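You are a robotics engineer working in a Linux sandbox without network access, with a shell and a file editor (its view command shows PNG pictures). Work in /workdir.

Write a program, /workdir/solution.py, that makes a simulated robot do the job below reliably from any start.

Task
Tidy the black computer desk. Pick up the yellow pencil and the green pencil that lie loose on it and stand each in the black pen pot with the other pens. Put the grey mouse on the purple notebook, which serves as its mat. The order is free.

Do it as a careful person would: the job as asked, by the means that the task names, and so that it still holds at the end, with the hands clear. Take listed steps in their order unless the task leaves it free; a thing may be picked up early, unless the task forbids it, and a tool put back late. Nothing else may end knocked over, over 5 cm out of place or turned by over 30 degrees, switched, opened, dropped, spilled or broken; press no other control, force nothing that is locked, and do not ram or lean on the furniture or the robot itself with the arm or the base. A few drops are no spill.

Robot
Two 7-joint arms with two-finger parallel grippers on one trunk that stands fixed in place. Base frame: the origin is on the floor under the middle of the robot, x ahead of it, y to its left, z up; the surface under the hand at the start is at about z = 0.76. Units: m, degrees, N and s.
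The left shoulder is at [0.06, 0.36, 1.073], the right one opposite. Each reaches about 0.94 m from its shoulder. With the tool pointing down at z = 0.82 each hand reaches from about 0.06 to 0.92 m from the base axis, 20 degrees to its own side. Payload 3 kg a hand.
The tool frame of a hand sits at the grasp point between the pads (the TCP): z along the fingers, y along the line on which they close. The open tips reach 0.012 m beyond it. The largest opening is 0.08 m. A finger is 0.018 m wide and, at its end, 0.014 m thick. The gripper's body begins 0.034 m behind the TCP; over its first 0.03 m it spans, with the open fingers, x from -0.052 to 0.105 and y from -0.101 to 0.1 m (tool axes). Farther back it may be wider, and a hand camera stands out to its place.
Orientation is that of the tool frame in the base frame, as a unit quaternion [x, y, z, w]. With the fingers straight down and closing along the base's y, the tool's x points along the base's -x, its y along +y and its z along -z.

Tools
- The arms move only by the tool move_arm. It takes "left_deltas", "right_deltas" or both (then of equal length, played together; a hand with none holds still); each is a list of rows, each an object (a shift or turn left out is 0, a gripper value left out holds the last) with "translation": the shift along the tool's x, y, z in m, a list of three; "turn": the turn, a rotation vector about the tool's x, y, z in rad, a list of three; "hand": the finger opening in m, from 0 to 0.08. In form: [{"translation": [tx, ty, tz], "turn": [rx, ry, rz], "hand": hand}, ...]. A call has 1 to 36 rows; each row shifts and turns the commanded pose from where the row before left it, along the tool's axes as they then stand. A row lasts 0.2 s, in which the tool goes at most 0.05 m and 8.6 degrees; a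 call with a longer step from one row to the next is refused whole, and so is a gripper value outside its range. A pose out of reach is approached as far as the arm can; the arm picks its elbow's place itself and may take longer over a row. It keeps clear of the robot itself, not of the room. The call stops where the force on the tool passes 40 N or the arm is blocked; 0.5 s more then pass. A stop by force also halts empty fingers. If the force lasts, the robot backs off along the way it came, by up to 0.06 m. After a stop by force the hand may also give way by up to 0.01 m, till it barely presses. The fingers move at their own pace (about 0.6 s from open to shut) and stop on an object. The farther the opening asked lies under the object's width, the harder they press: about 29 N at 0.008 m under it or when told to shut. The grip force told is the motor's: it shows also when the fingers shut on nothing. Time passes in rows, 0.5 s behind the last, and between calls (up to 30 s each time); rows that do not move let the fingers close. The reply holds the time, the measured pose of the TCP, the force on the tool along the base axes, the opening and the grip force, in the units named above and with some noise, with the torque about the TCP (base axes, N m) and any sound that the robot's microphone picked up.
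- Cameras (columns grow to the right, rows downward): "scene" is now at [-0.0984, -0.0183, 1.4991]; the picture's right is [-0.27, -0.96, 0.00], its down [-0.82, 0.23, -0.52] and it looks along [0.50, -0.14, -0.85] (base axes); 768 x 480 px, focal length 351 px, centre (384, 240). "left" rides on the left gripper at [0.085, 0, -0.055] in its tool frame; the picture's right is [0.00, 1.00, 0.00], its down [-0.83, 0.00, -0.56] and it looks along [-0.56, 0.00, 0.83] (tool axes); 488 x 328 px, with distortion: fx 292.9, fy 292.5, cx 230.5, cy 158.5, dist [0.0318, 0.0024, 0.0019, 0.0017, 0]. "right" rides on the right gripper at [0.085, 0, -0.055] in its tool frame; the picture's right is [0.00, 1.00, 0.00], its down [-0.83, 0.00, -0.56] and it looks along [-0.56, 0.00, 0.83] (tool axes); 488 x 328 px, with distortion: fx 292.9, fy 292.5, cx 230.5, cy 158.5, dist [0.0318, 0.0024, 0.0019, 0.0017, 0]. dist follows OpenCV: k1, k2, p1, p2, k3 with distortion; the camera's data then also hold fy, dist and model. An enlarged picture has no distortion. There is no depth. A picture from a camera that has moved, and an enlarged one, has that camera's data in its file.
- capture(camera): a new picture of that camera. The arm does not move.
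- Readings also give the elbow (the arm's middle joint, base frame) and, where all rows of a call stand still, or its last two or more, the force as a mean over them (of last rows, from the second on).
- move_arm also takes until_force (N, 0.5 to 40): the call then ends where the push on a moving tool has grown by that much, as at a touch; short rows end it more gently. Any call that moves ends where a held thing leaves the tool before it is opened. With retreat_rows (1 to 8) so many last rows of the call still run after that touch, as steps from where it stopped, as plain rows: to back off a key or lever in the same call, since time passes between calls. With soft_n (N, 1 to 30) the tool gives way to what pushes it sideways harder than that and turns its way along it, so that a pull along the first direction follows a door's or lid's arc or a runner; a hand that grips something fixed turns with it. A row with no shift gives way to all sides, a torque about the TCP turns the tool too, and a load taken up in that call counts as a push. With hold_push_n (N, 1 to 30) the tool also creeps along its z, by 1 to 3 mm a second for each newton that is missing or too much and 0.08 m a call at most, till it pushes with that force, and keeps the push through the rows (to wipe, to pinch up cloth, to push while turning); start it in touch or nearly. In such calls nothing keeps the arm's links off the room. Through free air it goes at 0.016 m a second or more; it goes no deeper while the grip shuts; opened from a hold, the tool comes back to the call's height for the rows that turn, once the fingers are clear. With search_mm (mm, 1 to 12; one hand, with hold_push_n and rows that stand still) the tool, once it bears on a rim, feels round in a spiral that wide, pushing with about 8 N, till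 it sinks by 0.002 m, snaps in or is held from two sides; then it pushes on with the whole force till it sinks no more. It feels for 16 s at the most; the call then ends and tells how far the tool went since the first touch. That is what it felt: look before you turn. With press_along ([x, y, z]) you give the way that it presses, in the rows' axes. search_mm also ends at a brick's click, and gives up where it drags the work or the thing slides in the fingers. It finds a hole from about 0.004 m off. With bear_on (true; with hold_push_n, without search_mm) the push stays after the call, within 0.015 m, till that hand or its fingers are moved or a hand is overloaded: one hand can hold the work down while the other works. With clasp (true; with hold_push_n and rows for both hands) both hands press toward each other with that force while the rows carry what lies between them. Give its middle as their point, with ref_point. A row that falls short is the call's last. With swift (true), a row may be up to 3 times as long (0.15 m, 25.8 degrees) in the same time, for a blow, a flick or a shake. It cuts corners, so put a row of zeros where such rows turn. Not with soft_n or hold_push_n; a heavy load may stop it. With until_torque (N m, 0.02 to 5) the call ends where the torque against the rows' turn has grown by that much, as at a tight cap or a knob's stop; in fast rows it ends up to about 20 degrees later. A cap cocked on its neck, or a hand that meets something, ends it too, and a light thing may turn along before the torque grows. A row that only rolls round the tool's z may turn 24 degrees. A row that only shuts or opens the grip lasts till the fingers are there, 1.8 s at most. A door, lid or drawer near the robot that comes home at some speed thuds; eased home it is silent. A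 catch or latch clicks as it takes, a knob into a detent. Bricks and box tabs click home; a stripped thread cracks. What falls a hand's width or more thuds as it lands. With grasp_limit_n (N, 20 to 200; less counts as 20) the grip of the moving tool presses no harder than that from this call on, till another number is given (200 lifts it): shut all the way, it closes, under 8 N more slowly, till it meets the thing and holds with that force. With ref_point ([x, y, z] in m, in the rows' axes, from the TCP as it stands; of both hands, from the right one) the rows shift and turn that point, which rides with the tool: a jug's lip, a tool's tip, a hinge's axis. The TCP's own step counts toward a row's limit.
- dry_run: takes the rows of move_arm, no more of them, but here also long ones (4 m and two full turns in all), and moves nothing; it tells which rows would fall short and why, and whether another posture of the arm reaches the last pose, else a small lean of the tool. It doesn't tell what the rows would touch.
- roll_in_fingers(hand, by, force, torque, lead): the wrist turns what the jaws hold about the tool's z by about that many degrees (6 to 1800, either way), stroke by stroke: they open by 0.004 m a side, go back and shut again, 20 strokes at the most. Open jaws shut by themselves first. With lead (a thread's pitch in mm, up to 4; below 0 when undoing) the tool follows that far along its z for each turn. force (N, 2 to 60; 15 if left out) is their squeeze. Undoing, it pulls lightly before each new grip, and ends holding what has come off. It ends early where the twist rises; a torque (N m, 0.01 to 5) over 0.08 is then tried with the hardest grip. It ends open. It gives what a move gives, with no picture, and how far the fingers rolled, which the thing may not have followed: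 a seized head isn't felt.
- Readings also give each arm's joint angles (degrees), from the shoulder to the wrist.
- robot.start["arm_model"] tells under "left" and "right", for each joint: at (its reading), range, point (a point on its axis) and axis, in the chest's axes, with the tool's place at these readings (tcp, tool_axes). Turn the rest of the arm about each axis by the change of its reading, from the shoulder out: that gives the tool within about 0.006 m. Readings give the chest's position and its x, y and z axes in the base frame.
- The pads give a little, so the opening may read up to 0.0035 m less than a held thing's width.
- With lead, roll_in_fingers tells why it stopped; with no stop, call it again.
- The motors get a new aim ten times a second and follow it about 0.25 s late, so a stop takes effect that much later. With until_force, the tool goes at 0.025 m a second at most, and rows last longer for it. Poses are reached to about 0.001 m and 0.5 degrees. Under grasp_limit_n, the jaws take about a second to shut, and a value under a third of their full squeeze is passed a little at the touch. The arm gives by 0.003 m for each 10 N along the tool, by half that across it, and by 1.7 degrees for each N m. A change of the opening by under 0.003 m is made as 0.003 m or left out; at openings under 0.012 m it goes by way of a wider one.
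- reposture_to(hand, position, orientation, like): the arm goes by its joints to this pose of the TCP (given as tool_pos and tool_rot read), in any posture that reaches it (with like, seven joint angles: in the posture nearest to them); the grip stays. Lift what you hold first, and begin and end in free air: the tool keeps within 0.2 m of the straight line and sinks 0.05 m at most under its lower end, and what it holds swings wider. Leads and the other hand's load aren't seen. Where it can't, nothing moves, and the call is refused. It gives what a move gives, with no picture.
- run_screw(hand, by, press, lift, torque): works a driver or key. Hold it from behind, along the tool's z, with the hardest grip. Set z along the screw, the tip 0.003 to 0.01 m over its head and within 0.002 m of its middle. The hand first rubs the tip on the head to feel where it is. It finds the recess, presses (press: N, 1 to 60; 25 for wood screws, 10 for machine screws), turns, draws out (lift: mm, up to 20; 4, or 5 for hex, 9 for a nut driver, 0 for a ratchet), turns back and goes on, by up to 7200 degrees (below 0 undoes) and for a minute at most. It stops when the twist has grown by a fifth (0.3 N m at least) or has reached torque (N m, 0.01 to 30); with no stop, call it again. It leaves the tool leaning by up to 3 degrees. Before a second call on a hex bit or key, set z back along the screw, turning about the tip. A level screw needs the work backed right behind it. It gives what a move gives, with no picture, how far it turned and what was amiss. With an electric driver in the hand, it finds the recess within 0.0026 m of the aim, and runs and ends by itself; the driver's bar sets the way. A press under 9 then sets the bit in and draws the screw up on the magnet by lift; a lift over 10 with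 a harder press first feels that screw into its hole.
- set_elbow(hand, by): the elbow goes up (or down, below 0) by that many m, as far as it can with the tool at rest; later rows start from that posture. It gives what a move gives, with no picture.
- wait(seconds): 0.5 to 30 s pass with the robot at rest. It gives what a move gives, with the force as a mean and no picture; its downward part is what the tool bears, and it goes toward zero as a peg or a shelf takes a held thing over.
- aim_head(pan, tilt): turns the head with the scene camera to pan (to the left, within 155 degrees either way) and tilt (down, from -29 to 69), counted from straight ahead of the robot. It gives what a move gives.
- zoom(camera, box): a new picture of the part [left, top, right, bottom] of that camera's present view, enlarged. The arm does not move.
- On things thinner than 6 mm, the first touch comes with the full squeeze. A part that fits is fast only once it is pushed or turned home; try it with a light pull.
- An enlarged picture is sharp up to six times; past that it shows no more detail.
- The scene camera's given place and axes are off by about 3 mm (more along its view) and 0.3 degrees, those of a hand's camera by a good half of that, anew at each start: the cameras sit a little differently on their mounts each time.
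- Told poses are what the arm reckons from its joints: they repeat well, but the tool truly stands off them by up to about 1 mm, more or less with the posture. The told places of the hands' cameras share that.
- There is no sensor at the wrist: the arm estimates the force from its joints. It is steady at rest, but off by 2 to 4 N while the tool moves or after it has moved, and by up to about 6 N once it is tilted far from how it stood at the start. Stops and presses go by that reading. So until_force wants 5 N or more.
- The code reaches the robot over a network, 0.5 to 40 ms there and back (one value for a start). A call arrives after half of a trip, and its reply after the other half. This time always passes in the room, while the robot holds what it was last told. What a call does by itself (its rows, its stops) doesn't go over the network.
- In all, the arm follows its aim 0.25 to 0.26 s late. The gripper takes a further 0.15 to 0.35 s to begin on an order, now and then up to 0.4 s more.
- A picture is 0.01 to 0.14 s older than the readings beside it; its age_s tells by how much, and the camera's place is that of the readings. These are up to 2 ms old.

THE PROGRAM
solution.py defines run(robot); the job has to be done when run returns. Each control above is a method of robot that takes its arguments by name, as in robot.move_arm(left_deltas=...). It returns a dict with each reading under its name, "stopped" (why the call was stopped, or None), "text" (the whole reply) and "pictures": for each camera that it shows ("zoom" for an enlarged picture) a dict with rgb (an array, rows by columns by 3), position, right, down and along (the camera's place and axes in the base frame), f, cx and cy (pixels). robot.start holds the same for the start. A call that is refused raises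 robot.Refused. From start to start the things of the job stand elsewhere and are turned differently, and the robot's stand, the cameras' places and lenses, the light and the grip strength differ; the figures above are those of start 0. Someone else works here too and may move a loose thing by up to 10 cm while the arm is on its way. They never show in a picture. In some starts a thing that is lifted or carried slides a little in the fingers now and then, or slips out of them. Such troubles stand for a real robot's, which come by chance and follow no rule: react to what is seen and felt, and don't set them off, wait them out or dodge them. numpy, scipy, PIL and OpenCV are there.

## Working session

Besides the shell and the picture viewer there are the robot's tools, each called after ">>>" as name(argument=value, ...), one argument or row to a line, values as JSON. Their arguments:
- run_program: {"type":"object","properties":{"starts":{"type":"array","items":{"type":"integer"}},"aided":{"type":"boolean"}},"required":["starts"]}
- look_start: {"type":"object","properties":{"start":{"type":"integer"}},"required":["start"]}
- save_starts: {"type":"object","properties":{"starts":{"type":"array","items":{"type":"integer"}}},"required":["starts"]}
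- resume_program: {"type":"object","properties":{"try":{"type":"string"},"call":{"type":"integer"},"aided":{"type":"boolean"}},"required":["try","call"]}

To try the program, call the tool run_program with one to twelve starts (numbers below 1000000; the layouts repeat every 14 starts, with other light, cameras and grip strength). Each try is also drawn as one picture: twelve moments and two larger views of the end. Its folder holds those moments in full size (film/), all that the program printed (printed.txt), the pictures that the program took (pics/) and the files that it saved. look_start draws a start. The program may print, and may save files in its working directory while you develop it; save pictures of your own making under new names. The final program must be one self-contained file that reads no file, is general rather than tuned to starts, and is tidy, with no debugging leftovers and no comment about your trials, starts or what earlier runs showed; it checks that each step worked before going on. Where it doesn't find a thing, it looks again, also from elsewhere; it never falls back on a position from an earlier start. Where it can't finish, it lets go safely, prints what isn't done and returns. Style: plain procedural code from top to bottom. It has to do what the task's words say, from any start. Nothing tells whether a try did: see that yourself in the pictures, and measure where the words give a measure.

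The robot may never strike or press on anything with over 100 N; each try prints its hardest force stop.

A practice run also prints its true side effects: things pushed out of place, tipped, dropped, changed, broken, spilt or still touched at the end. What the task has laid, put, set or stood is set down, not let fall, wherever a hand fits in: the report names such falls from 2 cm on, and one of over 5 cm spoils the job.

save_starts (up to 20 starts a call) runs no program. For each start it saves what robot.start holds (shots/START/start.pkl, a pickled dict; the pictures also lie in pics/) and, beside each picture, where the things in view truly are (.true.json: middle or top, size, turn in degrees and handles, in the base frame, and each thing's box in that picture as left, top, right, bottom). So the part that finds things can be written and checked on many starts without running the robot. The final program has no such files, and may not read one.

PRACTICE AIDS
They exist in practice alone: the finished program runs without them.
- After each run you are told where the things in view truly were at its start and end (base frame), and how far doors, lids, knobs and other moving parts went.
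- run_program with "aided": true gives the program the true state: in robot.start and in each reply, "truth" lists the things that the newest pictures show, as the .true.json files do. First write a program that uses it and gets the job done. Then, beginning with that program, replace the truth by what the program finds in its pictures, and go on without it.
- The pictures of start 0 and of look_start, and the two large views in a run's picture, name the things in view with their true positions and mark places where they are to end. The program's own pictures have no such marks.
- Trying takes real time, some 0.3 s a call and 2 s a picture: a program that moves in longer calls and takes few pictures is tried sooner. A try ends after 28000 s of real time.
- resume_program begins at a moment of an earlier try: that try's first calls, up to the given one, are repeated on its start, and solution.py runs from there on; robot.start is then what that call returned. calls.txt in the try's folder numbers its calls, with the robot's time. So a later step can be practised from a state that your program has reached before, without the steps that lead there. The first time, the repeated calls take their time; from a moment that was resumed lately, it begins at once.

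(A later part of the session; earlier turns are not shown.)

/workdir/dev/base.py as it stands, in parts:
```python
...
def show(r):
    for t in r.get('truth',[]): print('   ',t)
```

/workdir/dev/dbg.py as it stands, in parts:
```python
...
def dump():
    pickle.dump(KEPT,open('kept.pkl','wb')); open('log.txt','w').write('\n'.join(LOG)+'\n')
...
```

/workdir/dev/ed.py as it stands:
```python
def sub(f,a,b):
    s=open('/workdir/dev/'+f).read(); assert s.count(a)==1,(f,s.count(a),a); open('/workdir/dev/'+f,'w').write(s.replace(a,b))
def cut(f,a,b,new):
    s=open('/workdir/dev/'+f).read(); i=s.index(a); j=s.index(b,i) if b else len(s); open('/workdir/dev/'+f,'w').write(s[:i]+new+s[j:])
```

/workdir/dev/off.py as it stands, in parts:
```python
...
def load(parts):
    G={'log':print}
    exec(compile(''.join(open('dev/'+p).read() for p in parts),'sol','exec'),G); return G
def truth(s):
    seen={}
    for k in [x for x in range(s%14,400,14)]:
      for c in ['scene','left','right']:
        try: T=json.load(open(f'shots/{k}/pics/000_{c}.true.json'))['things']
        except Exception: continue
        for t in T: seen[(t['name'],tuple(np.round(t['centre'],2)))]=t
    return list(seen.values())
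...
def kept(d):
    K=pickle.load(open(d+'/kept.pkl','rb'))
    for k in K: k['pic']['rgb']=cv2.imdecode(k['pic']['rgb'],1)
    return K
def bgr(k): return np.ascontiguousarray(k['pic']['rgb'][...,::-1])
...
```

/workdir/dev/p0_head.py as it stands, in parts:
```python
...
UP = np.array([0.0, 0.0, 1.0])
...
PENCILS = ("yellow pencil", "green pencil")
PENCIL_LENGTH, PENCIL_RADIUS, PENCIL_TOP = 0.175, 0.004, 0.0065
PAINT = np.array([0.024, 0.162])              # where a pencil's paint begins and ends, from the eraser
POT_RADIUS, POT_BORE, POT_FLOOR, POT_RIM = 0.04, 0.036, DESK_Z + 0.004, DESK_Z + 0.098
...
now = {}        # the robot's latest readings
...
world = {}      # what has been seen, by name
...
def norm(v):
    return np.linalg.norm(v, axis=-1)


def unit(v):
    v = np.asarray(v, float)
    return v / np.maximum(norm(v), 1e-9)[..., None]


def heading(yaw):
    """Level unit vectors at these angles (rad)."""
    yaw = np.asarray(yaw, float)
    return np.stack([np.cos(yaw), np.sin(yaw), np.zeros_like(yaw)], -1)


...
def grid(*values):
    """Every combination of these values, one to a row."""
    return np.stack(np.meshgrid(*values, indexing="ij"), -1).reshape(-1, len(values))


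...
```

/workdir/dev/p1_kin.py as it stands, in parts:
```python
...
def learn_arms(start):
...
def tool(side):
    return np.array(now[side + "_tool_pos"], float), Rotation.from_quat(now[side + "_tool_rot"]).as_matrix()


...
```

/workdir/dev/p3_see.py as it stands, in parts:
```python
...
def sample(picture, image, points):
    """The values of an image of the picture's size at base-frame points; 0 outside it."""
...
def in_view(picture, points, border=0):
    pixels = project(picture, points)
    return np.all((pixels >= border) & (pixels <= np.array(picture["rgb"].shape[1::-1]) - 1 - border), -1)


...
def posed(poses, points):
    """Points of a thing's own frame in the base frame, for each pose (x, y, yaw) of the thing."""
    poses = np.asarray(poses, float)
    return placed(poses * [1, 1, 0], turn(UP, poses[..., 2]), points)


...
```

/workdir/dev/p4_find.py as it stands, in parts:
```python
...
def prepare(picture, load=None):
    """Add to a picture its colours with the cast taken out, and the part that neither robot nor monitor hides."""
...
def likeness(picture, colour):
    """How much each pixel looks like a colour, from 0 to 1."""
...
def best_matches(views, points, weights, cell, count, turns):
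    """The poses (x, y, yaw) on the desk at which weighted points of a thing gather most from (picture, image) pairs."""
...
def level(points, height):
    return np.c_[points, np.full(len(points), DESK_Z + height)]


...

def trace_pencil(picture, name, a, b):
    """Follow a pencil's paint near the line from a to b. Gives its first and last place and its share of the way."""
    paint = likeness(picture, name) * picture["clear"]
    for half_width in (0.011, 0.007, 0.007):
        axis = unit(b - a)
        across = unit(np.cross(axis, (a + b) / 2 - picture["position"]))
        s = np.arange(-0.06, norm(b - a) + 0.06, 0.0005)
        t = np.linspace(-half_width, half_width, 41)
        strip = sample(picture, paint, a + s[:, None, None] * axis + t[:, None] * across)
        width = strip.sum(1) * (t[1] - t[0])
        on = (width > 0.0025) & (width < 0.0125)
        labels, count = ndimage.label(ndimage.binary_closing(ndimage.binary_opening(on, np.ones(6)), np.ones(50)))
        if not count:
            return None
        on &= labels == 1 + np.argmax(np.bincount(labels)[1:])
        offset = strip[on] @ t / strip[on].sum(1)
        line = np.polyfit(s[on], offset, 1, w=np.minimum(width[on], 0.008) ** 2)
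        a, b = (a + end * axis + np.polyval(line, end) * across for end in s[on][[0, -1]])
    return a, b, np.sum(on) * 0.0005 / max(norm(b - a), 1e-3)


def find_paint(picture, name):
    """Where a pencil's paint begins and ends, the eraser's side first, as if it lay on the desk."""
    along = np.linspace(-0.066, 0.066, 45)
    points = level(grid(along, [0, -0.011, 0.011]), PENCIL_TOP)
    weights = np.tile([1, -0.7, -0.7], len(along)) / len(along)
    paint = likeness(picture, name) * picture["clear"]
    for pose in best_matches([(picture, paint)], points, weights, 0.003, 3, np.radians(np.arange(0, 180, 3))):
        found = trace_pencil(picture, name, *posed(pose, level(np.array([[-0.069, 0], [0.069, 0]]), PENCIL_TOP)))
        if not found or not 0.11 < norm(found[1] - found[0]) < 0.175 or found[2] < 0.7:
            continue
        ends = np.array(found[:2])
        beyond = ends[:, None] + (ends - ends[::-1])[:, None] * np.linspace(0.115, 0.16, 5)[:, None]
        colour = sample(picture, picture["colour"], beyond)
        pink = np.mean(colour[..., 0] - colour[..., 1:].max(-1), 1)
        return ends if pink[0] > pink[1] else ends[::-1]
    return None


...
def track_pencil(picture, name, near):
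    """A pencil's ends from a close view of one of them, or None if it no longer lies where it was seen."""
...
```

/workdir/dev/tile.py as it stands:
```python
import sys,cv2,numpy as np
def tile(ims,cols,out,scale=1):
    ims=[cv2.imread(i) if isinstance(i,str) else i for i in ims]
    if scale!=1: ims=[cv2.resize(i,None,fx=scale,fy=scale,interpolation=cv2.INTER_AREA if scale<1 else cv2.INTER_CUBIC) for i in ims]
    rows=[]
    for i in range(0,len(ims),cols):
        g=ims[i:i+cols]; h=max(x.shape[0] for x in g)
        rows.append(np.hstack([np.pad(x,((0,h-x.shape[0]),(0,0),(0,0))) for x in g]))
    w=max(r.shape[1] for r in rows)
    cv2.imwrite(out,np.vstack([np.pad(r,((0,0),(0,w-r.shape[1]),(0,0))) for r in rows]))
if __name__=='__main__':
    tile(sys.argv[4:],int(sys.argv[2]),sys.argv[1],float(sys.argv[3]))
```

```bash
cd /workdir; cat dev/off.py dev/show.py; sed -n 1,70p runs/021_start8/log.txt | cut -c1-150; python3 dev/show.py runs/021_start8 4 0.8 8 9 10 11 12 13 14 15
```

```text
import sys,pickle,json,time,numpy as np
def load(parts):
    G={'log':print}
    exec(compile(''.join(open('dev/'+p).read() for p in parts),'sol','exec'),G); return G
def truth(s):
    seen={}
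    for k in [x for x in range(s%14,400,14)]:
      for c in ['scene','left','right']:
        try: T=json.load(open(f'shots/{k}/pics/000_{c}.true.json'))['things']
        except Exception: continue
        for t in T: seen[(t['name'],tuple(np.round(t['centre'],2)))]=t
    return list(seen.values())
import cv2,glob
def kept(d):
    K=pickle.load(open(d+'/kept.pkl','rb'))
    for k in K: k['pic']['rgb']=cv2.imdecode(k['pic']['rgb'],1)
    return K
def bgr(k): return np.ascontiguousarray(k['pic']['rgb'][...,::-1])
from tile import tile
# show.py rundir cols scale i j k ...  -> v/show.png
from off import *
K=kept(sys.argv[1]); ims=[]
for i in sys.argv[4:]:
    im=bgr(K[int(i)]); cv2.putText(im,'%s %s t=%.0f'%(i,K[int(i)]['camera'],K[int(i)]['now']['time']),(3,14),0,0.5,(0,255,255),1)
    ims.append(cv2.resize(im,(int(im.shape[1]*328/im.shape[0]),328),interpolation=cv2.INTER_AREA))
tile(ims,int(sys.argv[2]),'v/show.png',float(sys.argv[3]))
[5] pic 0 scene 
[5] desk [ 0.664 -0.244 -0.005] 0.85
[5] path left [(np.float64(0.2), 0, 1)]
[6] path right [(np.float64(0.1), 0, 1)]
[9] pic 1 scene 
[9] desk [ 0.665 -0.244 -0.007] 0.87
[9] seen keyboard [ 0.433 -0.129  0.76 ] 0.81 
[9] notebook fit 0.7 None
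[9] seen notebook [0.687 0.171 0.76 ] 0.7 err [-4 -5] yaw 179 tilt 0
[9] seen mouse [ 0.41  -0.479  0.76 ] 1.13 err [ 1 -4] yaw 1 tilt 0
[9] pic 2 scene 
[9] ring [ 0.5603 -0.1891  0.76  ] 0.87 0.27
[9] seen pot [ 0.559 -0.189  0.76 ] 0 err [-1 -3] yaw -180 tilt 0
[9] seen yellow pencil [ 0.319 -0.103  0.764] 0 err [-1 -2  0] yaw 0 tilt 0
[9] seen green pencil None
[9] pic 3 scene 
[9] seen green pencil [0.524 0.206 0.764] 0 err [-1 -3  0] yaw -1 tilt 0
[9] === try yellow pencil
[9] arms yellow pencil [(np.float64(2.4191663305914615), 'left'), (np.float64(1.083657377699562), 'right')]
[9] path right [(np.float64(1.6), 0, 2)]
[18] pic 4 right 
[18] ring [ 0.5573 -0.1831  0.76  ] 0.88 0.29
[18] path right [(np.float64(1.6), 0, 1)]
[19] pic 5 right 
[19] ring [ 0.5578 -0.1821  0.76  ] 0.84 0.38
[19] path right [(np.float64(1.8), 0, 3)]
[26] pic 6 right 
[26] ring [ 0.5593 -0.1866  0.76  ] 0.91 0.32
[26] path right [(np.float64(1.8), 0, 1)]
[28] pic 7 right 
[28] ring [ 0.5593 -0.1871  0.76  ] 0.89 0.28
[28] seen white [ 0.572 -0.187  0.831] 0.9 err [-4  1  0] yaw -52 tilt 90
[28] seen blue [ 0.53  -0.186  0.834] 0.8 err [-2 -1 -1] yaw -179 tilt 97
[28] seen red [ 0.545 -0.16   0.834] 0.63 err [ 1  2 -1] yaw -178 tilt 83
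[28] seen black [ 0.575 -0.21   0.834] 0.5 err [ 2  1 -1] yaw 146 tilt 91
[28] seen yellow pencil [ 0.526 -0.192  0.851] 0.0 err [206 -91  87] yaw -142 tilt 0
[28] seen green pencil [ 0.526 -0.192  0.851] 0.0 err [206 -91  87] yaw -142 tilt 0
[28] seen pot [ 0.559 -0.186  0.76 ] 0 err [-1  0] yaw -180 tilt 0
[28] mount right [ 1.1 -0.5  0.2]
[30] path right [(np.float64(1.3), 0, 1)]
[32] pic 8 right 
[32] seen yellow pencil None
[32] path right [(np.float64(1.3), 0, 1)]
[34] pic 9 right 
[34] seen yellow pencil None
[34] path right [(np.float64(1.3), 0, 1)]
[36] pic 10 right 
[36] seen yellow pencil None
[36] path right [(np.float64(1.3), 0, 1)]
[38] pic 11 right 
[38] seen yellow pencil None
[38] path right [(np.float64(0.3), 0, 1)]
[41] path left [(np.float64(1.4), 0, 1)]
[44] pic 12 left 
[44] seen yellow pencil None
[44] path left [(np.float64(0.2), 0, 1)]
[46] path right [(np.float64(1.4), 0, 1)]
[49] pic 13 right 
[49] seen yellow pencil None
[49] === try yellow pencil
[49] path right [(np.float64(0.2), 0, 1)]
[52] arms yellow pencil [(np.float64(6.511965665641591), 'left'), (np.float64(0.7527106519231512), 'right')]
[55] path right [(np.float64(1.4), 0, 1)]
[57] pic 14 right 
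[57] seen yellow pencil None
[57] path right [(np.float64(1.3), 0, 1)]
[59] pic 15 right 
[59] seen yellow pencil None
[59] path right [(np.float64(1.3), 0, 1)]
[61] pic 16 right 
```

View /workdir/v/show.png

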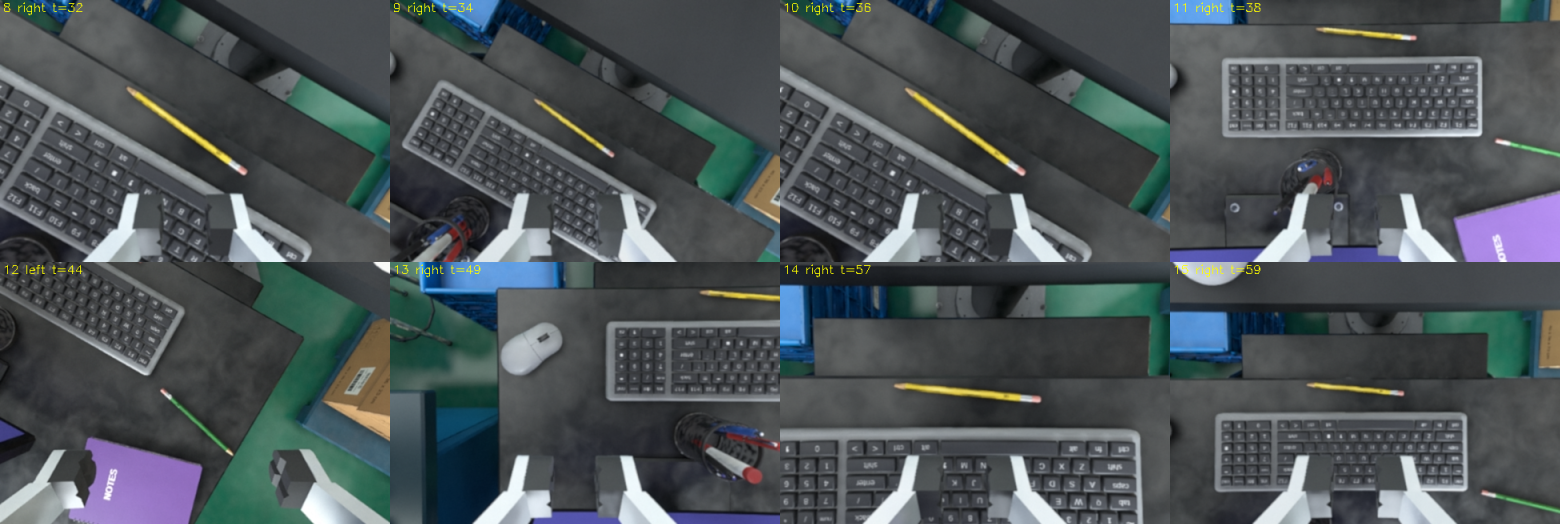

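```bash
cd /workdir; cat dev/t19.py; cat > dev/t20.py <<'EOF'
from off import *
G=load(['p0_head.py','dbg.py','p1_kin.py','p2_move.py','p3_see.py','p4_find.py','p4b_pot.py','p5_look.py','p6_survey.py']); G['log']=lambda *a:0; globals().update(G)
d=sys.argv[1]; K=kept(d); s=int(d.split('start')[1]); learn_arms(pickle.load(open(f'shots/{s%14}/start.pkl','rb')))
name=sys.argv[2]+' pencil'
ims=[]
for i in map(int,sys.argv[3:]):
    k=K[i]; now.update(k['now']); world.clear(); world.update(k['world']); p=prepare(k['pic'])
    L=likeness(p,name)
    along = np.linspace(-0.066, 0.066, 45)
    points = level(grid(along, [0, -0.011, 0.011]), PENCIL_TOP)
    weights = np.tile([1, -0.7, -0.7], len(along)) / len(along)
    for pose in best_matches([(p, L*p['clear'])], points, weights, 0.003, 3, np.radians(np.arange(0, 180, 3))):
        f=trace_pencil(p, name, *posed(pose, level(np.array([[-0.069, 0], [0.069, 0]]), PENCIL_TOP)))
        print(i,pose.round(3),f and (norm(f[1]-f[0]).round(3),round(f[2],2)))
    h,sa,v=p['hsv']; m=L>0.5; print(' hue',np.percentile(h[m],[5,50,95]).round(),'sat',np.percentile(sa[m],[5,50,95]).round(2), 'clear',p['clear'][m].mean())
    im=bgr(k).copy(); im[...,2]=np.where(p['clear']>0,im[...,2],255); ims+= [im,cv2.cvtColor((L*255).astype(np.uint8),cv2.COLOR_GRAY2BGR)]
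tile(ims,4,'v/show.png',0.8)
EOF
PYTHONPATH=$PYTHONPATH:dev python3 dev/t20.py runs/021_start8 yellow 8 9 11 14
```

```text
from t18 import *
ims=[]
for d,i in (('runs/014_start0',56),('runs/014_start4',4),('runs/014_start4',71)):
    k=kept(d)[i]; s=int(d.split('start')[1]); learn_arms(pickle.load(open(f'shots/{s}/start.pkl','rb')))
    world.clear(); world.update(k['world']); now.update(k['now']); p=prepare(k['pic']); c=world['pot']['at']
    C=c+disc(0.03,0.002)
    for f in (ring_score,lambda p,c:v2(p,c,sc=0.03,low=0)):
        sc=f(p,C); b=C[sc.argmax()]; print(i,((b-c)*1000).round(),sc.max().round(2),sc[norm(C-b)>0.012].max().round(2))
    im=bgr(k); im[...,0]=np.where(p['clear']>0,im[...,0],255); ims.append(im)
tile(ims,3,'v/show.png',0.8)
8 [ 0.319 -0.105  1.46 ] (np.float64(0.078), np.float64(1.0))
8 [ 0.37  -0.064  2.716] (np.float64(0.074), np.float64(0.9))
8 [ 0.391 -0.112  2.926] None
 hue [44. 48. 49.] sat [0.37 0.63 0.7 ] clear 1.0
9 [ 0.316 -0.105  1.46 ] (np.float64(0.046), np.float64(1.01))
9 [ 0.261 -0.144  2.716] (np.float64(0.068), np.float64(0.94))
9 [0.291 0.312 1.302] None
 hue [44. 47. 49.] sat [0.36 0.59 0.66] clear 1.0
11 [ 0.319 -0.105  1.46 ] (np.float64(0.079), np.float64(1.01))
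11 [ 0.373 -0.067  2.716] (np.float64(0.067), np.float64(0.94))
11 [0.312 0.222 0.046] None
 hue [46. 48. 49.] sat [0.34 0.56 0.68] clear 1.0
14 [ 0.319 -0.105  1.46 ] (np.float64(0.09), np.float64(1.01))
14 [ 0.361 -0.067  2.559] (np.float64(0.047), np.float64(0.81))
14 [ 0.391 -0.109  2.926] None
 hue [45. 47. 49.] sat [0.38 0.63 0.7 ] clear 1.0
```

```bash
cd /workdir; cat > dev/t21.py <<'EOF'
# pencil finder over all kept pictures with truth
from off import *
G=load(['p0_head.py','dbg.py','p1_kin.py','p2_move.py','p3_see.py','p4_find.py','p4b_pot.py','p5_look.py','p6_survey.py']); G['log']=lambda *a:0; globals().update(G)
import os
if not os.path.exists('v/pencilset.pkl') or 'new' in sys.argv:
  S=[]
  for d in sorted(glob.glob('runs/014_*')+glob.glob('runs/02[1-9]_*')+glob.glob('runs/010_*')):
    try: K=kept(d)
    except Exception: continue
    s=int(d.split('start')[1]); learn_arms(pickle.load(open(f'shots/{s%14}/start.pkl','rb')))
    for i,k in enumerate(K):
        if 'desk' not in k['world']: continue
        T=[t for t in k['truth'] or [] if t['name']=='pencil' and abs(t.get('tilt',0))<3 and t['centre'][2]<0.768]
        if not T: continue
        now.update(k['now']); world.clear(); world.update(k['world']); p=prepare(dict(k['pic']))
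        for t in T:
            ends=np.array(t['centre'])+np.outer([-0.087,0.088],heading(np.radians(t['yaw'])))
            line=np.linspace(*ends,20)
            vis=in_view(p,line,3)&(sample(p,p['clear'],line)>0.9)
            if vis.mean()<0.3: continue
            band=line[:,None]+grid([-0.004,0,0.004],[-0.004,0,0.004],[0.002])
            sc={n:sample(p,likeness(p,n),band).max(1)[vis].mean() for n in PENCILS}
            n=max(sc,key=sc.get)
            if sc[n]<0.5: continue
            S.append(dict(d=d,i=i,s=s,cam=k['camera'],name=n,ends=ends,vis=vis,dist=norm(p['position']-t['centre']),pic={**k['pic'],'rgb':cv2.imencode('.png',k['pic']['rgb'])[1]},now=k['now'],world=k['world']))
  pickle.dump(S,open('v/pencilset.pkl','wb'))
S=pickle.load(open('v/pencilset.pkl','rb')); print(len(S))
R=[]; C=[]
for e in S:
    learn_arms(pickle.load(open(f"shots/{e['s']%14}/start.pkl",'rb'))); now.update(e['now']); world.clear(); world.update(e['world'])
    pic=dict(e['pic']); pic['rgb']=cv2.imdecode(pic['rgb'],1); ax=unit(e['ends'][1]-e['ends'][0])
    if e['dist']<0.16 and e['cam']!='scene':
        p=prepare(pic); world[e['name']]={'ends':e['ends']+[0.002,-0.002,0]}; near=int(np.argmin(norm(e['ends']-tool(e['cam'])[0])))
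        f=track_pencil(p,e['name'],near)
        if f is None: print('track miss',e['d'],e['i'],e['name'],e['vis'].mean()); continue
        dv=(f[near]-e['ends'][near])*1000; C.append((e['name'],near,dv@ax,dv@np.cross(UP,ax),np.degrees(np.cross(ax,unit(f[1]-f[0]))[2])))
    elif e['vis'].all():
        p=prepare(pic); f=find_paint(p,e['name'])
        if f is None: print('miss',e['d'],e['i'],e['cam'],e['name'],e['dist'].round(2)); continue
        flip=(f[1]-f[0])@ax<0
        if flip: print('flip',e['d'],e['i'],e['cam'],e['name'],e['dist'].round(2)); f=f[::-1]
        R.append((e['name'],e['cam']=='scene' or e['dist']>0.36,(f[0]-e['ends'][0])@ax*1000,(f[1]-e['ends'][0])@ax*1000,norm(f[1]-f[0])*1000,(f.mean(0)-e['ends'].mean(0))@np.cross(UP,ax)*1000))
for n in PENCILS:
    for far in(0,1):
        A=np.array([r[2:] for r in R if r[0]==n and r[1]==far]); print(n,'far' if far else 'near',len(A),'med',np.median(A,0).round(1),'sd',A.std(0).round(1),'len range',A[:,2].min().round(),A[:,2].max().round())
    for near in(0,1):
        A=np.array([r[2:] for r in C if r[0]==n and r[1]==near])
        if len(A): print(n,'track',near,len(A),np.median(A,0).round(1),A.std(0).round(1))
EOF
time python3 dev/t21.py
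```

```text
303
miss runs/010_start16 1 scene yellow pencil 0.84
miss runs/010_start17 1 scene yellow pencil 0.88
miss runs/010_start18 1 scene yellow pencil 0.83
miss runs/010_start20 1 scene yellow pencil 0.86
flip runs/010_start20 1 scene green pencil 0.98
miss runs/010_start21 1 scene green pencil 0.87
miss runs/010_start22 1 scene yellow pencil 0.86
miss runs/010_start23 1 scene yellow pencil 0.91
miss runs/010_start24 11 right yellow pencil 0.26
miss runs/010_start25 1 scene yellow pencil 0.88
miss runs/010_start25 15 left green pencil 0.29
miss runs/014_start4 1 scene yellow pencil 0.83
miss runs/014_start4 1 scene green pencil 0.97
flip runs/014_start4 10 right green pencil 0.72
flip runs/014_start5 1 scene green pencil 1.15
miss runs/014_start7 1 scene yellow pencil 0.87
miss runs/014_start7 1 scene green pencil 0.87
miss runs/021_start1 1 scene yellow pencil 0.86
miss runs/021_start11 1 scene yellow pencil 0.88
miss runs/021_start12 1 scene yellow pencil 0.88
miss runs/021_start12 1 scene green pencil 0.97
miss runs/021_start2 1 scene yellow pencil 0.84
miss runs/021_start2 1 scene green pencil 0.91
miss runs/021_start5 5 left yellow pencil 0.5
miss runs/021_start5 13 right yellow pencil 0.35
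miss runs/021_start5 14 right yellow pencil 0.42
miss runs/021_start5 15 right yellow pencil 0.35
miss runs/021_start8 1 scene yellow pencil 0.86
miss runs/021_start8 8 right yellow pencil 0.28
miss runs/021_start8 9 right yellow pencil 0.42
miss runs/021_start8 10 right yellow pencil 0.28
miss runs/021_start8 11 right yellow pencil 0.44
miss runs/021_start8 14 right yellow pencil 0.28
miss runs/021_start8 15 right yellow pencil 0.42
miss runs/021_start8 16 right yellow pencil 0.28
miss runs/021_start8 17 right yellow pencil 0.44
miss runs/021_start9 1 scene yellow pencil 0.91
miss runs/021_start9 11 left yellow pencil 0.42
yellow pencil near 38 med [ 24.1 161.3 137.5   0.5] sd [1.4 3.4 2.9 1.9] len range 121.0 142.0
yellow pencil far 46 med [ 23.6 161.5 137.   -0.9] sd [6.  4.9 6.8 4.6] len range 116.0 172.0
yellow pencil track 0 12 [-0.1  0.  -0.1] [1.4 1.3 0.3]
yellow pencil track 1 5 [-1.5  0.5 -0.4] [0.9 0.6 0.1]
green pencil near 50 med [ 22.9 159.  136.5   0.9] sd [2.1 2.1 1.4 1.5] len range 134.0 143.0
green pencil far 48 med [ 24.6 158.1 133.8   0.9] sd [4.8 5.6 4.3 3.7] len range 123.0 149.0
green pencil track 0 12 [-0.5  0.2 -0. ] [0.8 1.7 0.3]
green pencil track 1 4 [-2.2  0.7  0.2] [1.3 0.4 0.2]
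real	1m22.196s
user	1m42.848s
sys	0m2.123s
```

```bash
cd /workdir/dev; cat ed.py; python3 - <<'EOF'
from ed import *
cut('p4_find.py','def trace_pencil(','def find_paint(','''def paint_of(picture, name):
    """How much of a pencil's colour each pixel holds; a blurred picture spreads this but keeps its sum."""
    return likeness(picture, name) * np.ptp(picture["colour"], axis=2) * picture["clear"]


def trace_pencil(picture, name, a, b):
    """Follow a pencil's paint near the line from a to b. Gives its first and last place and its share of the way."""
    paint = paint_of(picture, name)
    for _ in range(3):
        axis = unit(b - a)
        across = unit(np.cross(axis, (a + b) / 2 - picture["position"]))
        s = np.arange(-0.06, norm(b - a) + 0.06, 0.0005)
        t = np.linspace(-0.011, 0.011, 45)
        strip = sample(picture, paint, a + s[:, None, None] * axis + t[:, None] * across)
        amount = strip.sum(1)
        usual = np.percentile(amount[(s > 0) & (s < norm(b - a))], 80)
        on = (amount > 0.35 * usual) & (amount < 1.8 * usual) & (strip.max(1) > 12)
        labels, count = ndimage.label(ndimage.binary_closing(ndimage.binary_opening(on, np.ones(6)), np.ones(50)))
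        if not count:
            return None
        on &= labels == 1 + np.argmax(np.bincount(labels)[1:])
        line = np.polyfit(s[on], strip[on] @ t / amount[on], 1, w=np.minimum(amount[on], usual) ** 2)
        a, b = (a + end * axis + np.polyval(line, end) * across for end in s[on][[0, -1]])
    narrow = np.median(amount[on] / strip[on].max(1)) * (t[1] - t[0]) < 0.013
    return (a, b, np.sum(on) * 0.0005 / max(norm(b - a), 1e-3)) if narrow else None


''')
EOF
cd ..; time python3 dev/t21.py
```

```text
def sub(f,a,b):
    s=open('/workdir/dev/'+f).read(); assert s.count(a)==1,(f,s.count(a),a); open('/workdir/dev/'+f,'w').write(s.replace(a,b))
def cut(f,a,b,new):
    s=open('/workdir/dev/'+f).read(); i=s.index(a); j=s.index(b,i) if b else len(s); open('/workdir/dev/'+f,'w').write(s[:i]+new+s[j:])
303
flip runs/010_start20 1 scene green pencil 0.98
flip runs/010_start23 1 scene green pencil 1.08
flip runs/010_start25 1 scene green pencil 0.99
flip runs/014_start4 10 right green pencil 0.72
flip runs/014_start4 43 right green pencil 0.28
flip runs/014_start5 1 scene green pencil 1.15
miss runs/021_start5 1 scene green pencil 1.15
yellow pencil near 45 med [ 24.3 160.2 136.    0.4] sd [1.5 1.6 1.  1.8] len range 134.0 138.0
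yellow pencil far 68 med [ 25.  160.2 135.5  -0.9] sd [4.9 2.9 4.5 4. ] len range 132.0 165.0
yellow pencil track 0 12 [ 0.1  0.1 -0.2] [1.5 1.3 0.3]
yellow pencil track 1 5 [-2.   0.1 -0.5] [1.1 0.8 0.2]
green pencil near 51 med [ 23.4 158.5 135.5   0.9] sd [2.1 2.7 2.2 1.7] len range 121.0 138.0
green pencil far 52 med [ 25.5 157.7 132.5   0.9] sd [5.6 4.9 5.3 3.9] len range 111.0 147.0
green pencil track 0 12 [-0.  -0.1 -0. ] [0.7 1.8 0.4]
green pencil track 1 4 [-2.5  0.7  0.2] [1.6 0.4 0.2]
real	1m1.167s
user	1m22.699s
sys	0m1.353s
```

```bash
cd /workdir/dev; python3 - <<'EOF'
from ed import *
sub('p0_head.py','PAINT = np.array([0.024, 0.162]) ','PAINT = np.array([0.024, 0.160]) ')
EOF
cd ..; python3 dev/t20.py runs/014_start4 green 43 10
```

```text
43 [0.429 0.361 1.211] (np.float64(0.134), np.float64(1.0))
43 [0.327 0.448 0.006] None
43 [0.36  0.325 2.729] None
 hue [117. 125. 127.] sat [0.23 0.41 0.46] clear 1.0
10 [0.432 0.352 1.263] (np.float64(0.137), np.float64(1.0))
10 [0.519 0.395 2.938] None
10 [0.504 0.335 2.781] None
 hue [100. 123. 126.] sat [0.24 0.37 0.43] clear 1.0
```

View /workdir/v/show.png

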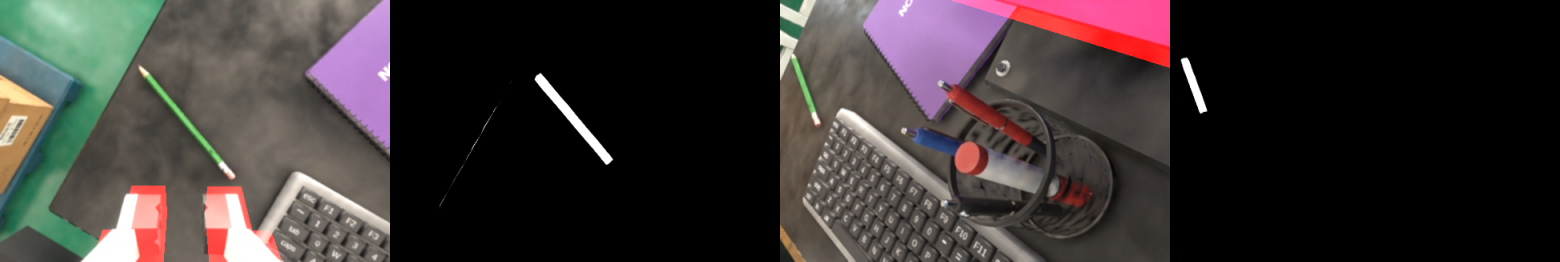

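```bash
cd /workdir/dev; python3 - <<'EOF'
from ed import *
sub('p4_find.py','np.linspace(0.115, 0.16, 5)[:, None]','np.linspace(0.09, 0.155, 6)[:, None]')
sub('p4_find.py','pink = np.mean(colour[..., 0] - colour[..., 1:].max(-1), 1)','pink = np.mean(1.4 * colour[..., 0] - colour[..., 1], 1)')
EOF
cd ..; time python3 dev/t21.py; cut -c1-170 runs/021_start5/log.txt | sed 's/np.float64//g' | head -120
```

```text
303
flip runs/010_start20 1 scene green pencil 0.98
flip runs/010_start23 1 scene green pencil 1.08
miss runs/021_start5 1 scene green pencil 1.15
yellow pencil near 45 med [ 24.3 160.2 136.    0.4] sd [1.5 1.6 1.  1.8] len range 134.0 138.0
yellow pencil far 68 med [ 25.  160.2 135.5  -0.9] sd [4.9 2.9 4.5 4. ] len range 132.0 165.0
yellow pencil track 0 12 [ 0.1  0.1 -0.2] [1.5 1.3 0.3]
yellow pencil track 1 5 [ 0.   0.1 -0.5] [1.1 0.8 0.2]
green pencil near 51 med [ 23.4 158.5 135.5   0.9] sd [2.1 2.7 2.2 1.7] len range 121.0 138.0
green pencil far 52 med [ 25.5 157.7 132.5   0.9] sd [5.6 4.9 5.3 3.9] len range 111.0 147.0
green pencil track 0 12 [-0.  -0.1 -0. ] [0.7 1.8 0.4]
green pencil track 1 4 [-0.5  0.7  0.2] [1.6 0.4 0.2]
[3] pic 0 scene 
[3] desk [ 0.434 -0.847 -0.773] 0.64
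[3] path right [((0.2), 0, 1)]
[6] pic 1 scene 
[6] desk [ 0.433 -0.845 -0.798] 0.51
[6] seen keyboard None
[6] notebook fit 0.3 None
[6] seen notebook None
[6] seen mouse None
[6] pic 2 scene 
[6] ring [ 0.4548 -0.6769  0.76  ] 0.85 0.32
[6] seen pot [ 0.454 -0.677  0.76 ] 0 err [-8  7] yaw -135 tilt 0
[6] seen mouse None
[6] seen yellow pencil None
[6] seen green pencil None
[6] pic 3 scene 
[6] seen mouse None
[6] seen yellow pencil [ 0.346 -0.459  0.764] 0 err [ 2 20  0] yaw -180 tilt 0
[6] seen green pencil [ 0.673 -0.412  0.764] 0 err [-7  4  0] yaw 0 tilt 0
[6] path left [((6.5), 0, 8)]
[20] pic 4 left 
[20] seen keyboard None
[20] path left [((2.6), 0, 1)]
[23] pic 5 left 
[23] seen keyboard [ 0.417 -0.549  0.76 ] 0.81 err [5 0] yaw 0 tilt 0
[23] path left [((3.9), 0, 1)]
[25] pic 6 left 
[25] notebook fit 0.19 None
[25] seen notebook None
[25] path left [((2.6), 0, 1)]
[28] pic 7 left 
[28] notebook fit 0.5 None
[28] seen notebook [ 0.698 -0.68   0.76 ] 0.5 err [0 9] yaw 0 tilt 0
[28] path left [((3.7), 0, 1)]
[30] pic 8 left 
[30] seen mouse [ 0.175 -0.744  0.76 ] 1.08 err [ 2 -4] yaw 1 tilt 0
[30] === try yellow pencil
[30] arms yellow pencil [((103.05275067317214), 'left'), ((15.366699831874364), 'right')]
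[30] path right [((3.8), 0, 6)]
[39] pic 9 right 
[39] ring [ 0.4623 -0.6814  0.76  ] 0.83 0.33
[39] path right [((2.1), 0, 4)]
[44] pic 10 right 
[44] ring [ 0.4593 -0.6814  0.76  ] 0.87 0.3
[44] path right [((1.9), 0, 2)]
[48] pic 11 right 
[48] ring [ 0.4583 -0.6839  0.76  ] 0.79 0.24
[48] path right [((5.2), 0, 5)]
[54] pic 12 right 
[54] ring [ 0.4613 -0.6834  0.76  ] 0.83 0.27
[54] seen white [ 0.468 -0.693  0.831] 0.87 err [-4  4  0] yaw 91 tilt 90
[54] seen blue [ 0.439 -0.664  0.834] 0.91 err [-4 -1 -1] yaw 162 tilt 97
[54] seen red [ 0.471 -0.654  0.834] 0.75 err [ 3  2 -1] yaw -162 tilt 83
[54] seen black [ 0.453 -0.713  0.834] 0.57 err [-1 -2 -1] yaw 162 tilt 91
[54] seen yellow pencil [ 0.438 -0.68   0.844] 0.0 err [  94 -201   80] yaw 63 tilt 0
[54] seen green pencil [ 0.469 -0.661  0.849] 0.0 err [ 125 -182   85] yaw 78 tilt 0
[54] seen pot [ 0.462 -0.683  0.76 ] 0 err [0 1] yaw -135 tilt 0
[54] mount right [ 1.5  1.5 -0.4]
[57] path right [((8.2), 0, 6)]
[65] pic 13 right 
[65] seen yellow pencil None
[65] path right [((3.2), 0, 4)]
[69] pic 14 right 
[69] seen yellow pencil None
[69] path right [((4.9), 0, 4)]
[73] pic 15 right 
[73] seen yellow pencil None
[73] path right [((3.3), 0, 4)]
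[78] path left [((3.4), 0, 1)]
[80] pic 16 left 
[80] seen yellow pencil [ 0.346 -0.481  0.764] 0 err [ 2 -2  0] yaw -0 tilt 0
[80] === try yellow pencil
[80] arms yellow pencil [((107.98347583729495), 'left')]
[80] path left [((4.7), 0, 3)]
[87] pic 17 left 
[87] ring [ 0.4638 -0.6813  0.76  ] 0.85 0.22
[87] === try green pencil
[87] arms green pencil []
[89] path right [((4.4), 0, 6)]
[96] pic 18 right 
[96] seen green pencil [ 0.68  -0.415  0.764] 0 err [0 1 0] yaw 0 tilt 0
[96] lies 0.1365 0.036
[96] path right [((1.7), 0, 1)]
[98] pic 19 right 
[98] seen green pencil [ 0.68  -0.415  0.764] 0 err [0 1 0] yaw 0 tilt 0
[98] lies 0.1365 0.0363
[98] path right [((1.7), 0, 1)]
[100] pic 20 right 
[100] seen green pencil [ 0.68  -0.415  0.764] 0 err [0 1 0] yaw 0 tilt 0
[100] lies 0.1365 0.0358
[102] nudge None False
[104] path right [((1.7), 0, 1)]
[105] pic 21 right 
[105] seen green pencil [ 0.68  -0.415  0.764] 0 err [0 1 0] yaw 0 tilt 0
[105] lies 0.137 0.036
[105] path right [((1.6), 0, 1)]
[108] pic 22 right 
[108] seen green pencil [ 0.68  -0.414  0.764] 0 err [0 2 0] yaw 0 tilt 0
[108] lies 0.137 0.0365
[108] path right [((1.7), 0, 1)]
[109] pic 23 right 
[109] seen green pencil [ 0.68  -0.415  0.764] 0 err [0 1 0] yaw 0 tilt 0
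[109] lies 0.137 0.0359
[111] nudge None False
[113] path right [((1.8), 0, 1)]
[114] pic 24 right 
[114] seen green pencil [ 0.68  -0.416  0.764] 0 err [0 0 0] yaw 0 tilt 0
[114] lies 0.137 0.0356
[114] path right [((1.7), 0, 1)]
[116] pic 25 right 
[116] seen green pencil [ 0.68  -0.415  0.764] 0 err [0 1 0] yaw 0 tilt 0
[116] lies 0.137 0.0358
[116] === try green pencil
[116] path right [((2.9), 0, 6)]
[124] arms green pencil []
[125] path right [((4.6), 0, 6)]
[132] pic 26 right 
[132] seen green pencil [ 0.68  -0.415  0.764] 0 err [0 1 0] yaw 0 tilt 0
[132] lies 0.1365 0.036
[132] path right [((1.6), 0, 1)]
real	1m4.162s
user	1m25.172s
sys	0m1.409s
```

>>> look_start(
  start=13,
)

```text
time: 0.0
left_tool_pos: [0.0684, 0.7799, 1.0873]
left_tool_rot: [-0.001, 1.0, 0.0, 0.0]
left_force: [0.0, 0.0, 0.0]
left_wrist_torque: [0.0, 0.0, 0.0]
left_width: 0.0799
left_grip_force: 0.2
left_joint angles: [-85.0, -23.0, -3.5, 140.1, -1.6, 62.9, -87.5]
left_elbow: [0.0512, 0.3129, 1.3958]
right_tool_pos: [0.5947, 0.0138, 1.1456]
right_tool_rot: [-0.001, 1.0, 0.0, 0.0]
right_force: [0.0, 0.0, 0.0]
right_wrist_torque: [0.0, 0.0, 0.0]
right_width: 0.0799
right_grip_force: 0.0
right_joint angles: [30.6, 17.1, 5.2, 84.8, -1.6, 78.1, 35.8]
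right_elbow: [0.2041, -0.266, 1.3509]
chest position: [0.0, -0.0, 1.073]
chest axes: [[1.0, 0.0, 0.0], [0.0, 1.0, 0.0], [0.0, 0.0, 1.0]]
head pan, tilt: [81.4, 39.0]
pictures: runs/022_start13/pics/000_scene.png, runs/022_start13/pics/000_right.png, runs/022_start13/pics/000_left.png
```

```bash
cd /workdir; ls runs/005_start13 runs/005_start13/pics | head -40; cat dev/plan.py; python3 - <<'EOF'
import sys; sys.path.insert(0,'dev')
from off import *
for s in (5,13):
    print(s)
    for t in truth(s): print('  ',t['name'],np.round(t['centre'],3),t['yaw'],t.get('size'))
EOF
```

```text
runs/005_start13:
calls.txt
film
film.png
pics
printed.txt
solution.py

runs/005_start13/pics:
000_left.json
000_left.png
000_right.json
000_right.png
000_scene.json
000_scene.png
004_left.json
004_left.png
006_left.json
006_left.png
007_scene.json
007_scene.png
from sim import *
def draw(label,paths=(),S=380):
    im=np.full((300,400,3),255,np.uint8); d=world['desk']
    px=lambda P:(np.stack([200-into(d,np.atleast_2d(P))[:,1]*S,130-into(d,np.atleast_2d(P))[:,0]*S],-1)).astype(np.int32)
    def rect(f,h,c): cv2.polylines(im,[px(out_of(f,np.array([[1,1,0],[1,-1,0],[-1,-1,0],[-1,1,0]])*np.r_[h[:2],0]))],True,c,1)
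    rect(d,DESK_SIZE/2,(0,0,0))
    for f,h in solids(): rect(f,h,(120,120,120))
    if 'notebook' in world: rect(world['notebook'],SIZE['notebook']/2,(200,0,200))
    if 'mouse' in world: rect(world['mouse'],SIZE['mouse']/2,(255,0,0))
    cv2.circle(im,tuple(px(world['pot']['at'])[0]),int(.04*S),(0,0,0),2)
    for n,c in zip(PENCILS,((0,200,220),(0,160,0))):
        if n in world: cv2.polylines(im,[px(world[n]['ends'])],False,c,2)
    for sd in SIDES:
        cv2.circle(im,tuple(px(shoulder(sd))[0]),int(.76*S),(0,0,255) if sd=='right' else (255,150,0),1); cv2.circle(im,tuple(px(shoulder(sd))[0]),5,(0,0,255) if sd=='right' else (255,150,0),-1)
    for P in paths:
        cv2.polylines(im,[px(P)],False,(0,0,255),1)
    cv2.putText(im,str(label),(3,16),0,0.5,(0,0,0),1); return im
if __name__=='__main__':
    ims=[]
    for s,w in WORLDS: enter(w); ims.append(draw(s%14))
    tile(ims,4,'v/show.png',0.95)
5
   pencil [ 0.344 -0.479  0.764] 55.0 [0.172, 0.008, 0.008]
   pen pot [ 0.462 -0.684  0.809] 135.0 [0.08, 0.08, 0.098]
   pencil [ 0.68  -0.416  0.764] -29.0 [0.172, 0.008, 0.008]
   notebook [ 0.698 -0.689  0.766] 34.0 [0.155, 0.21, 0.013]
   pen [ 0.443 -0.663  0.835] -43.0 [0.142, 0.012, 0.01]
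   pen [ 0.468 -0.656  0.835] -105.0 [0.142, 0.012, 0.01]
   keyboard [ 0.412 -0.549  0.773] -135.0 [0.44, 0.135, 0.026]
   pen [ 0.454 -0.711  0.835] 71.0 [0.142, 0.012, 0.01]
   marker pen [ 0.472 -0.697  0.831] -118.0 [0.135, 0.02, 0.018]
   computer mouse [ 0.173 -0.74   0.779] 2.0 [0.063, 0.112, 0.038]
13
   pencil [0.157 1.222 0.764] 135.0 [0.172, 0.008, 0.008]
   pencil [0.323 0.846 0.764] 130.0 [0.172, 0.008, 0.008]
   notebook [-0.007  0.834  0.766] 118.0 [0.155, 0.21, 0.013]
```

```bash
cd /workdir; python3 - <<'EOF'
import sys; sys.path.insert(0,'dev')
from off import *
ims=[cv2.imread(f) for f in ['runs/022_start13/pics/000_scene.png','runs/005_start13/pics/007_scene.png','runs/005_start13/pics/004_left.png','runs/005_start13/pics/006_left.png']]
ims=[cv2.resize(i,(768,480)) for i in ims]
tile(ims,2,'v/show.png',1.0)
EOF
cat runs/005_start13/printed.txt | head -40; ls runs/002_start13 runs/002_start13/film
```

```text
dict_keys(['stopped', 'text', 'time', 'left_tool_pos', 'left_tool_rot', 'left_force', 'left_wrist_torque', 'left_width', 'left_grip_force', 'left_joint angles', 'left_elbow', 'right_tool_pos', 'right_tool_rot', 'right_force', 'right_wrist_torque', 'right_width', 'right_grip_force', 'right_joint angles', 'right_elbow', 'chest position', 'chest axes', 'head pan, tilt', 'truth', 'pictures', 'arm_model'])
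[{'name': 'pencil', 'centre': [0.157, 1.222, 0.764], 'size': [0.172, 0.008, 0.008], 'yaw': 135.0, 'tilt': 0, 'foot_top_z': [0.76, 0.768]}, {'name': 'pencil', 'centre': [0.323, 0.846, 0.764], 'size': [0.172, 0.008, 0.008], 'yaw': 130.0, 'tilt': 0, 'foot_top_z': [0.76, 0.768]}, {'name': 'notebook', 'centre': [-0.007, 0.834, 0.766], 'size': [0.155, 0.21, 0.013], 'yaw': 118.0, 'tilt': 0, 'foot_top_z': [0.76, 0.773]}]
['Refused', 'start']
go left [0.068 0.78  1.35 ] -> [0.0685, 0.7789, 1.3499] None [-83.3, -19.7, -4.1, 98.0, -1.4, 101.6, -87.4] t 1.8 []
time: 1.8
left_tool_pos: [0.0685, 0.7789, 1.3499]
left_tool_rot: [-0.001, 1.0, 0.001, 0.0]
left_force: [0.2, 0.8, 0.1]
left_wrist_torque: [-0.01, 0.16, -0.14]
left_width: 0.0799
left_grip_force: 0.1
left_joint angles: [-83.3, -19.7, -4.1, 98.0, -1.4, 101.6, -87.4]
left_elbow: [0.0509, 0.3319, 1.3981]
right_tool_pos: [0.5948, 0.0138, 1.1456]
right_tool_rot: [-0.001, 1.0, 0.0, 0.0]
right_force: [-0.2, -0.5, -0.4]
right_wrist_torque: [0.03, -0.04, 0.02]
right_width: 0.0799
right_grip_force: 0.0
right_joint angles: [30.6, 17.1, 5.2, 84.8, -1.6, 78.1, 35.8]
right_elbow: [0.2041, -0.266, 1.3509]
left joints allow a turn about the tool's z of: [130.0, -220.0]
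chest position: [0.0001, -0.0, 1.073]
chest axes: [[1.0, 0.0, -0.0001], [0.0, 1.0, -0.0001], [0.0001, 0.0001, 1.0]]
head pan, tilt: [81.4, 39.0]
go left [0.2  0.95 1.35] -> [0.2006, 0.9512, 1.3497] None [-76.5, 22.5, -0.1, 44.9, 0.0, 112.7, 43.4] t 5.4 []
[{'name': 'pencil', 'centre': [0.157, 1.222, 0.764], 'size': [0.172, 0.008, 0.008], 'yaw': 135.0, 'tilt': 0, 'foot_top_z': [0.76, 0.768]}, {'name': 'pen pot', 'centre': [-0.016, 1.063, 0.809], 'size': [0.08, 0.08, 0.098], 'yaw': 45.0, 'tilt': 0, 'foot_top_z': [0.76, 0.858]}, {'name': 'pencil', 'centre': [0.323, 0.846, 0.764], 'size': [0.172, 0.008, 0.008], 'yaw': 130.0, 'tilt': 0, 'foot_top_z': [0.76, 0.768]}, {'name': 'computer mouse', 'centre': [-0.058, 1.342, 0.779], 'size': [0.063, 0.112, 0.038], 'yaw': 154.0, 'tilt': 0, 'foot_top_z': [0.76, 0.798]}, {'name': 'notebook', 'centre': [-0.007, 0.834, 0.766], 'size': [0.155, 0.21, 0.013], 'yaw': 118.0, 'tilt': 0, 'foot_top_z': [0.76, 0.773]}]
go left [0.15 1.05 1.35] -> [0.1926, 0.9655, 1.3506] None [-78.6, 32.8, 2.5, 27.2, -1.7, 120.0, 45.0] t 7.0 []
[{'name': 'pencil', 'centre': [0.157, 1.222, 0.764], 'size': [0.172, 0.008, 0.008], 'yaw': 135.0, 'tilt': 0, 'foot_top_z': [0.76, 0.768]}, {'name': 'pen pot', 'centre': [-0.016, 1.063, 0.809], 'size': [0.08, 0.08, 0.098], 'yaw': 45.0, 'tilt': 0, 'foot_top_z': [0.76, 0.858]}, {'name': 'pencil', 'centre': [0.323, 0.846, 0.764], 'size': [0.172, 0.008, 0.008], 'yaw': 130.0, 'tilt': 0, 'foot_top_z': [0.76, 0.768]}, {'name': 'computer mouse', 'centre': [-0.058, 1.342, 0.779], 'size': [0.063, 0.112, 0.038], 'yaw': 154.0, 'tilt': 0, 'foot_top_z': [0.76, 0.798]}, {'name': 'notebook', 'centre': [-0.007, 0.834, 0.766], 'size': [0.155, 0.21, 0.013], 'yaw': 118.0, 'tilt': 0, 'foot_top_z': [0.76, 0.773]}]
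[{'name': 'pencil', 'centre': [0.157, 1.222, 0.764], 'size': [0.172, 0.008, 0.008], 'yaw': 135.0, 'tilt': 0, 'foot_top_z': [0.76, 0.768]}, {'name': 'pen pot', 'centre': [-0.016, 1.063, 0.809], 'size': [0.08, 0.08, 0.098], 'yaw': 45.0, 'tilt': 0, 'foot_top_z': [0.76, 0.858]}, {'name': 'computer mouse', 'centre': [-0.058, 1.342, 0.779], 'size': [0.063, 0.112, 0.038], 'yaw': 154.0, 'tilt': 0, 'foot_top_z': [0.76, 0.798]}, {'name': 'notebook', 'centre': [-0.007, 0.834, 0.766], 'size': [0.155, 0.21, 0.013], 'yaw': 118.0, 'tilt': 0, 'foot_top_z': [0.76, 0.773]}]
runs/002_start13:
picsls: cannot access 'runs/002_start13/film': No such file or directory
```

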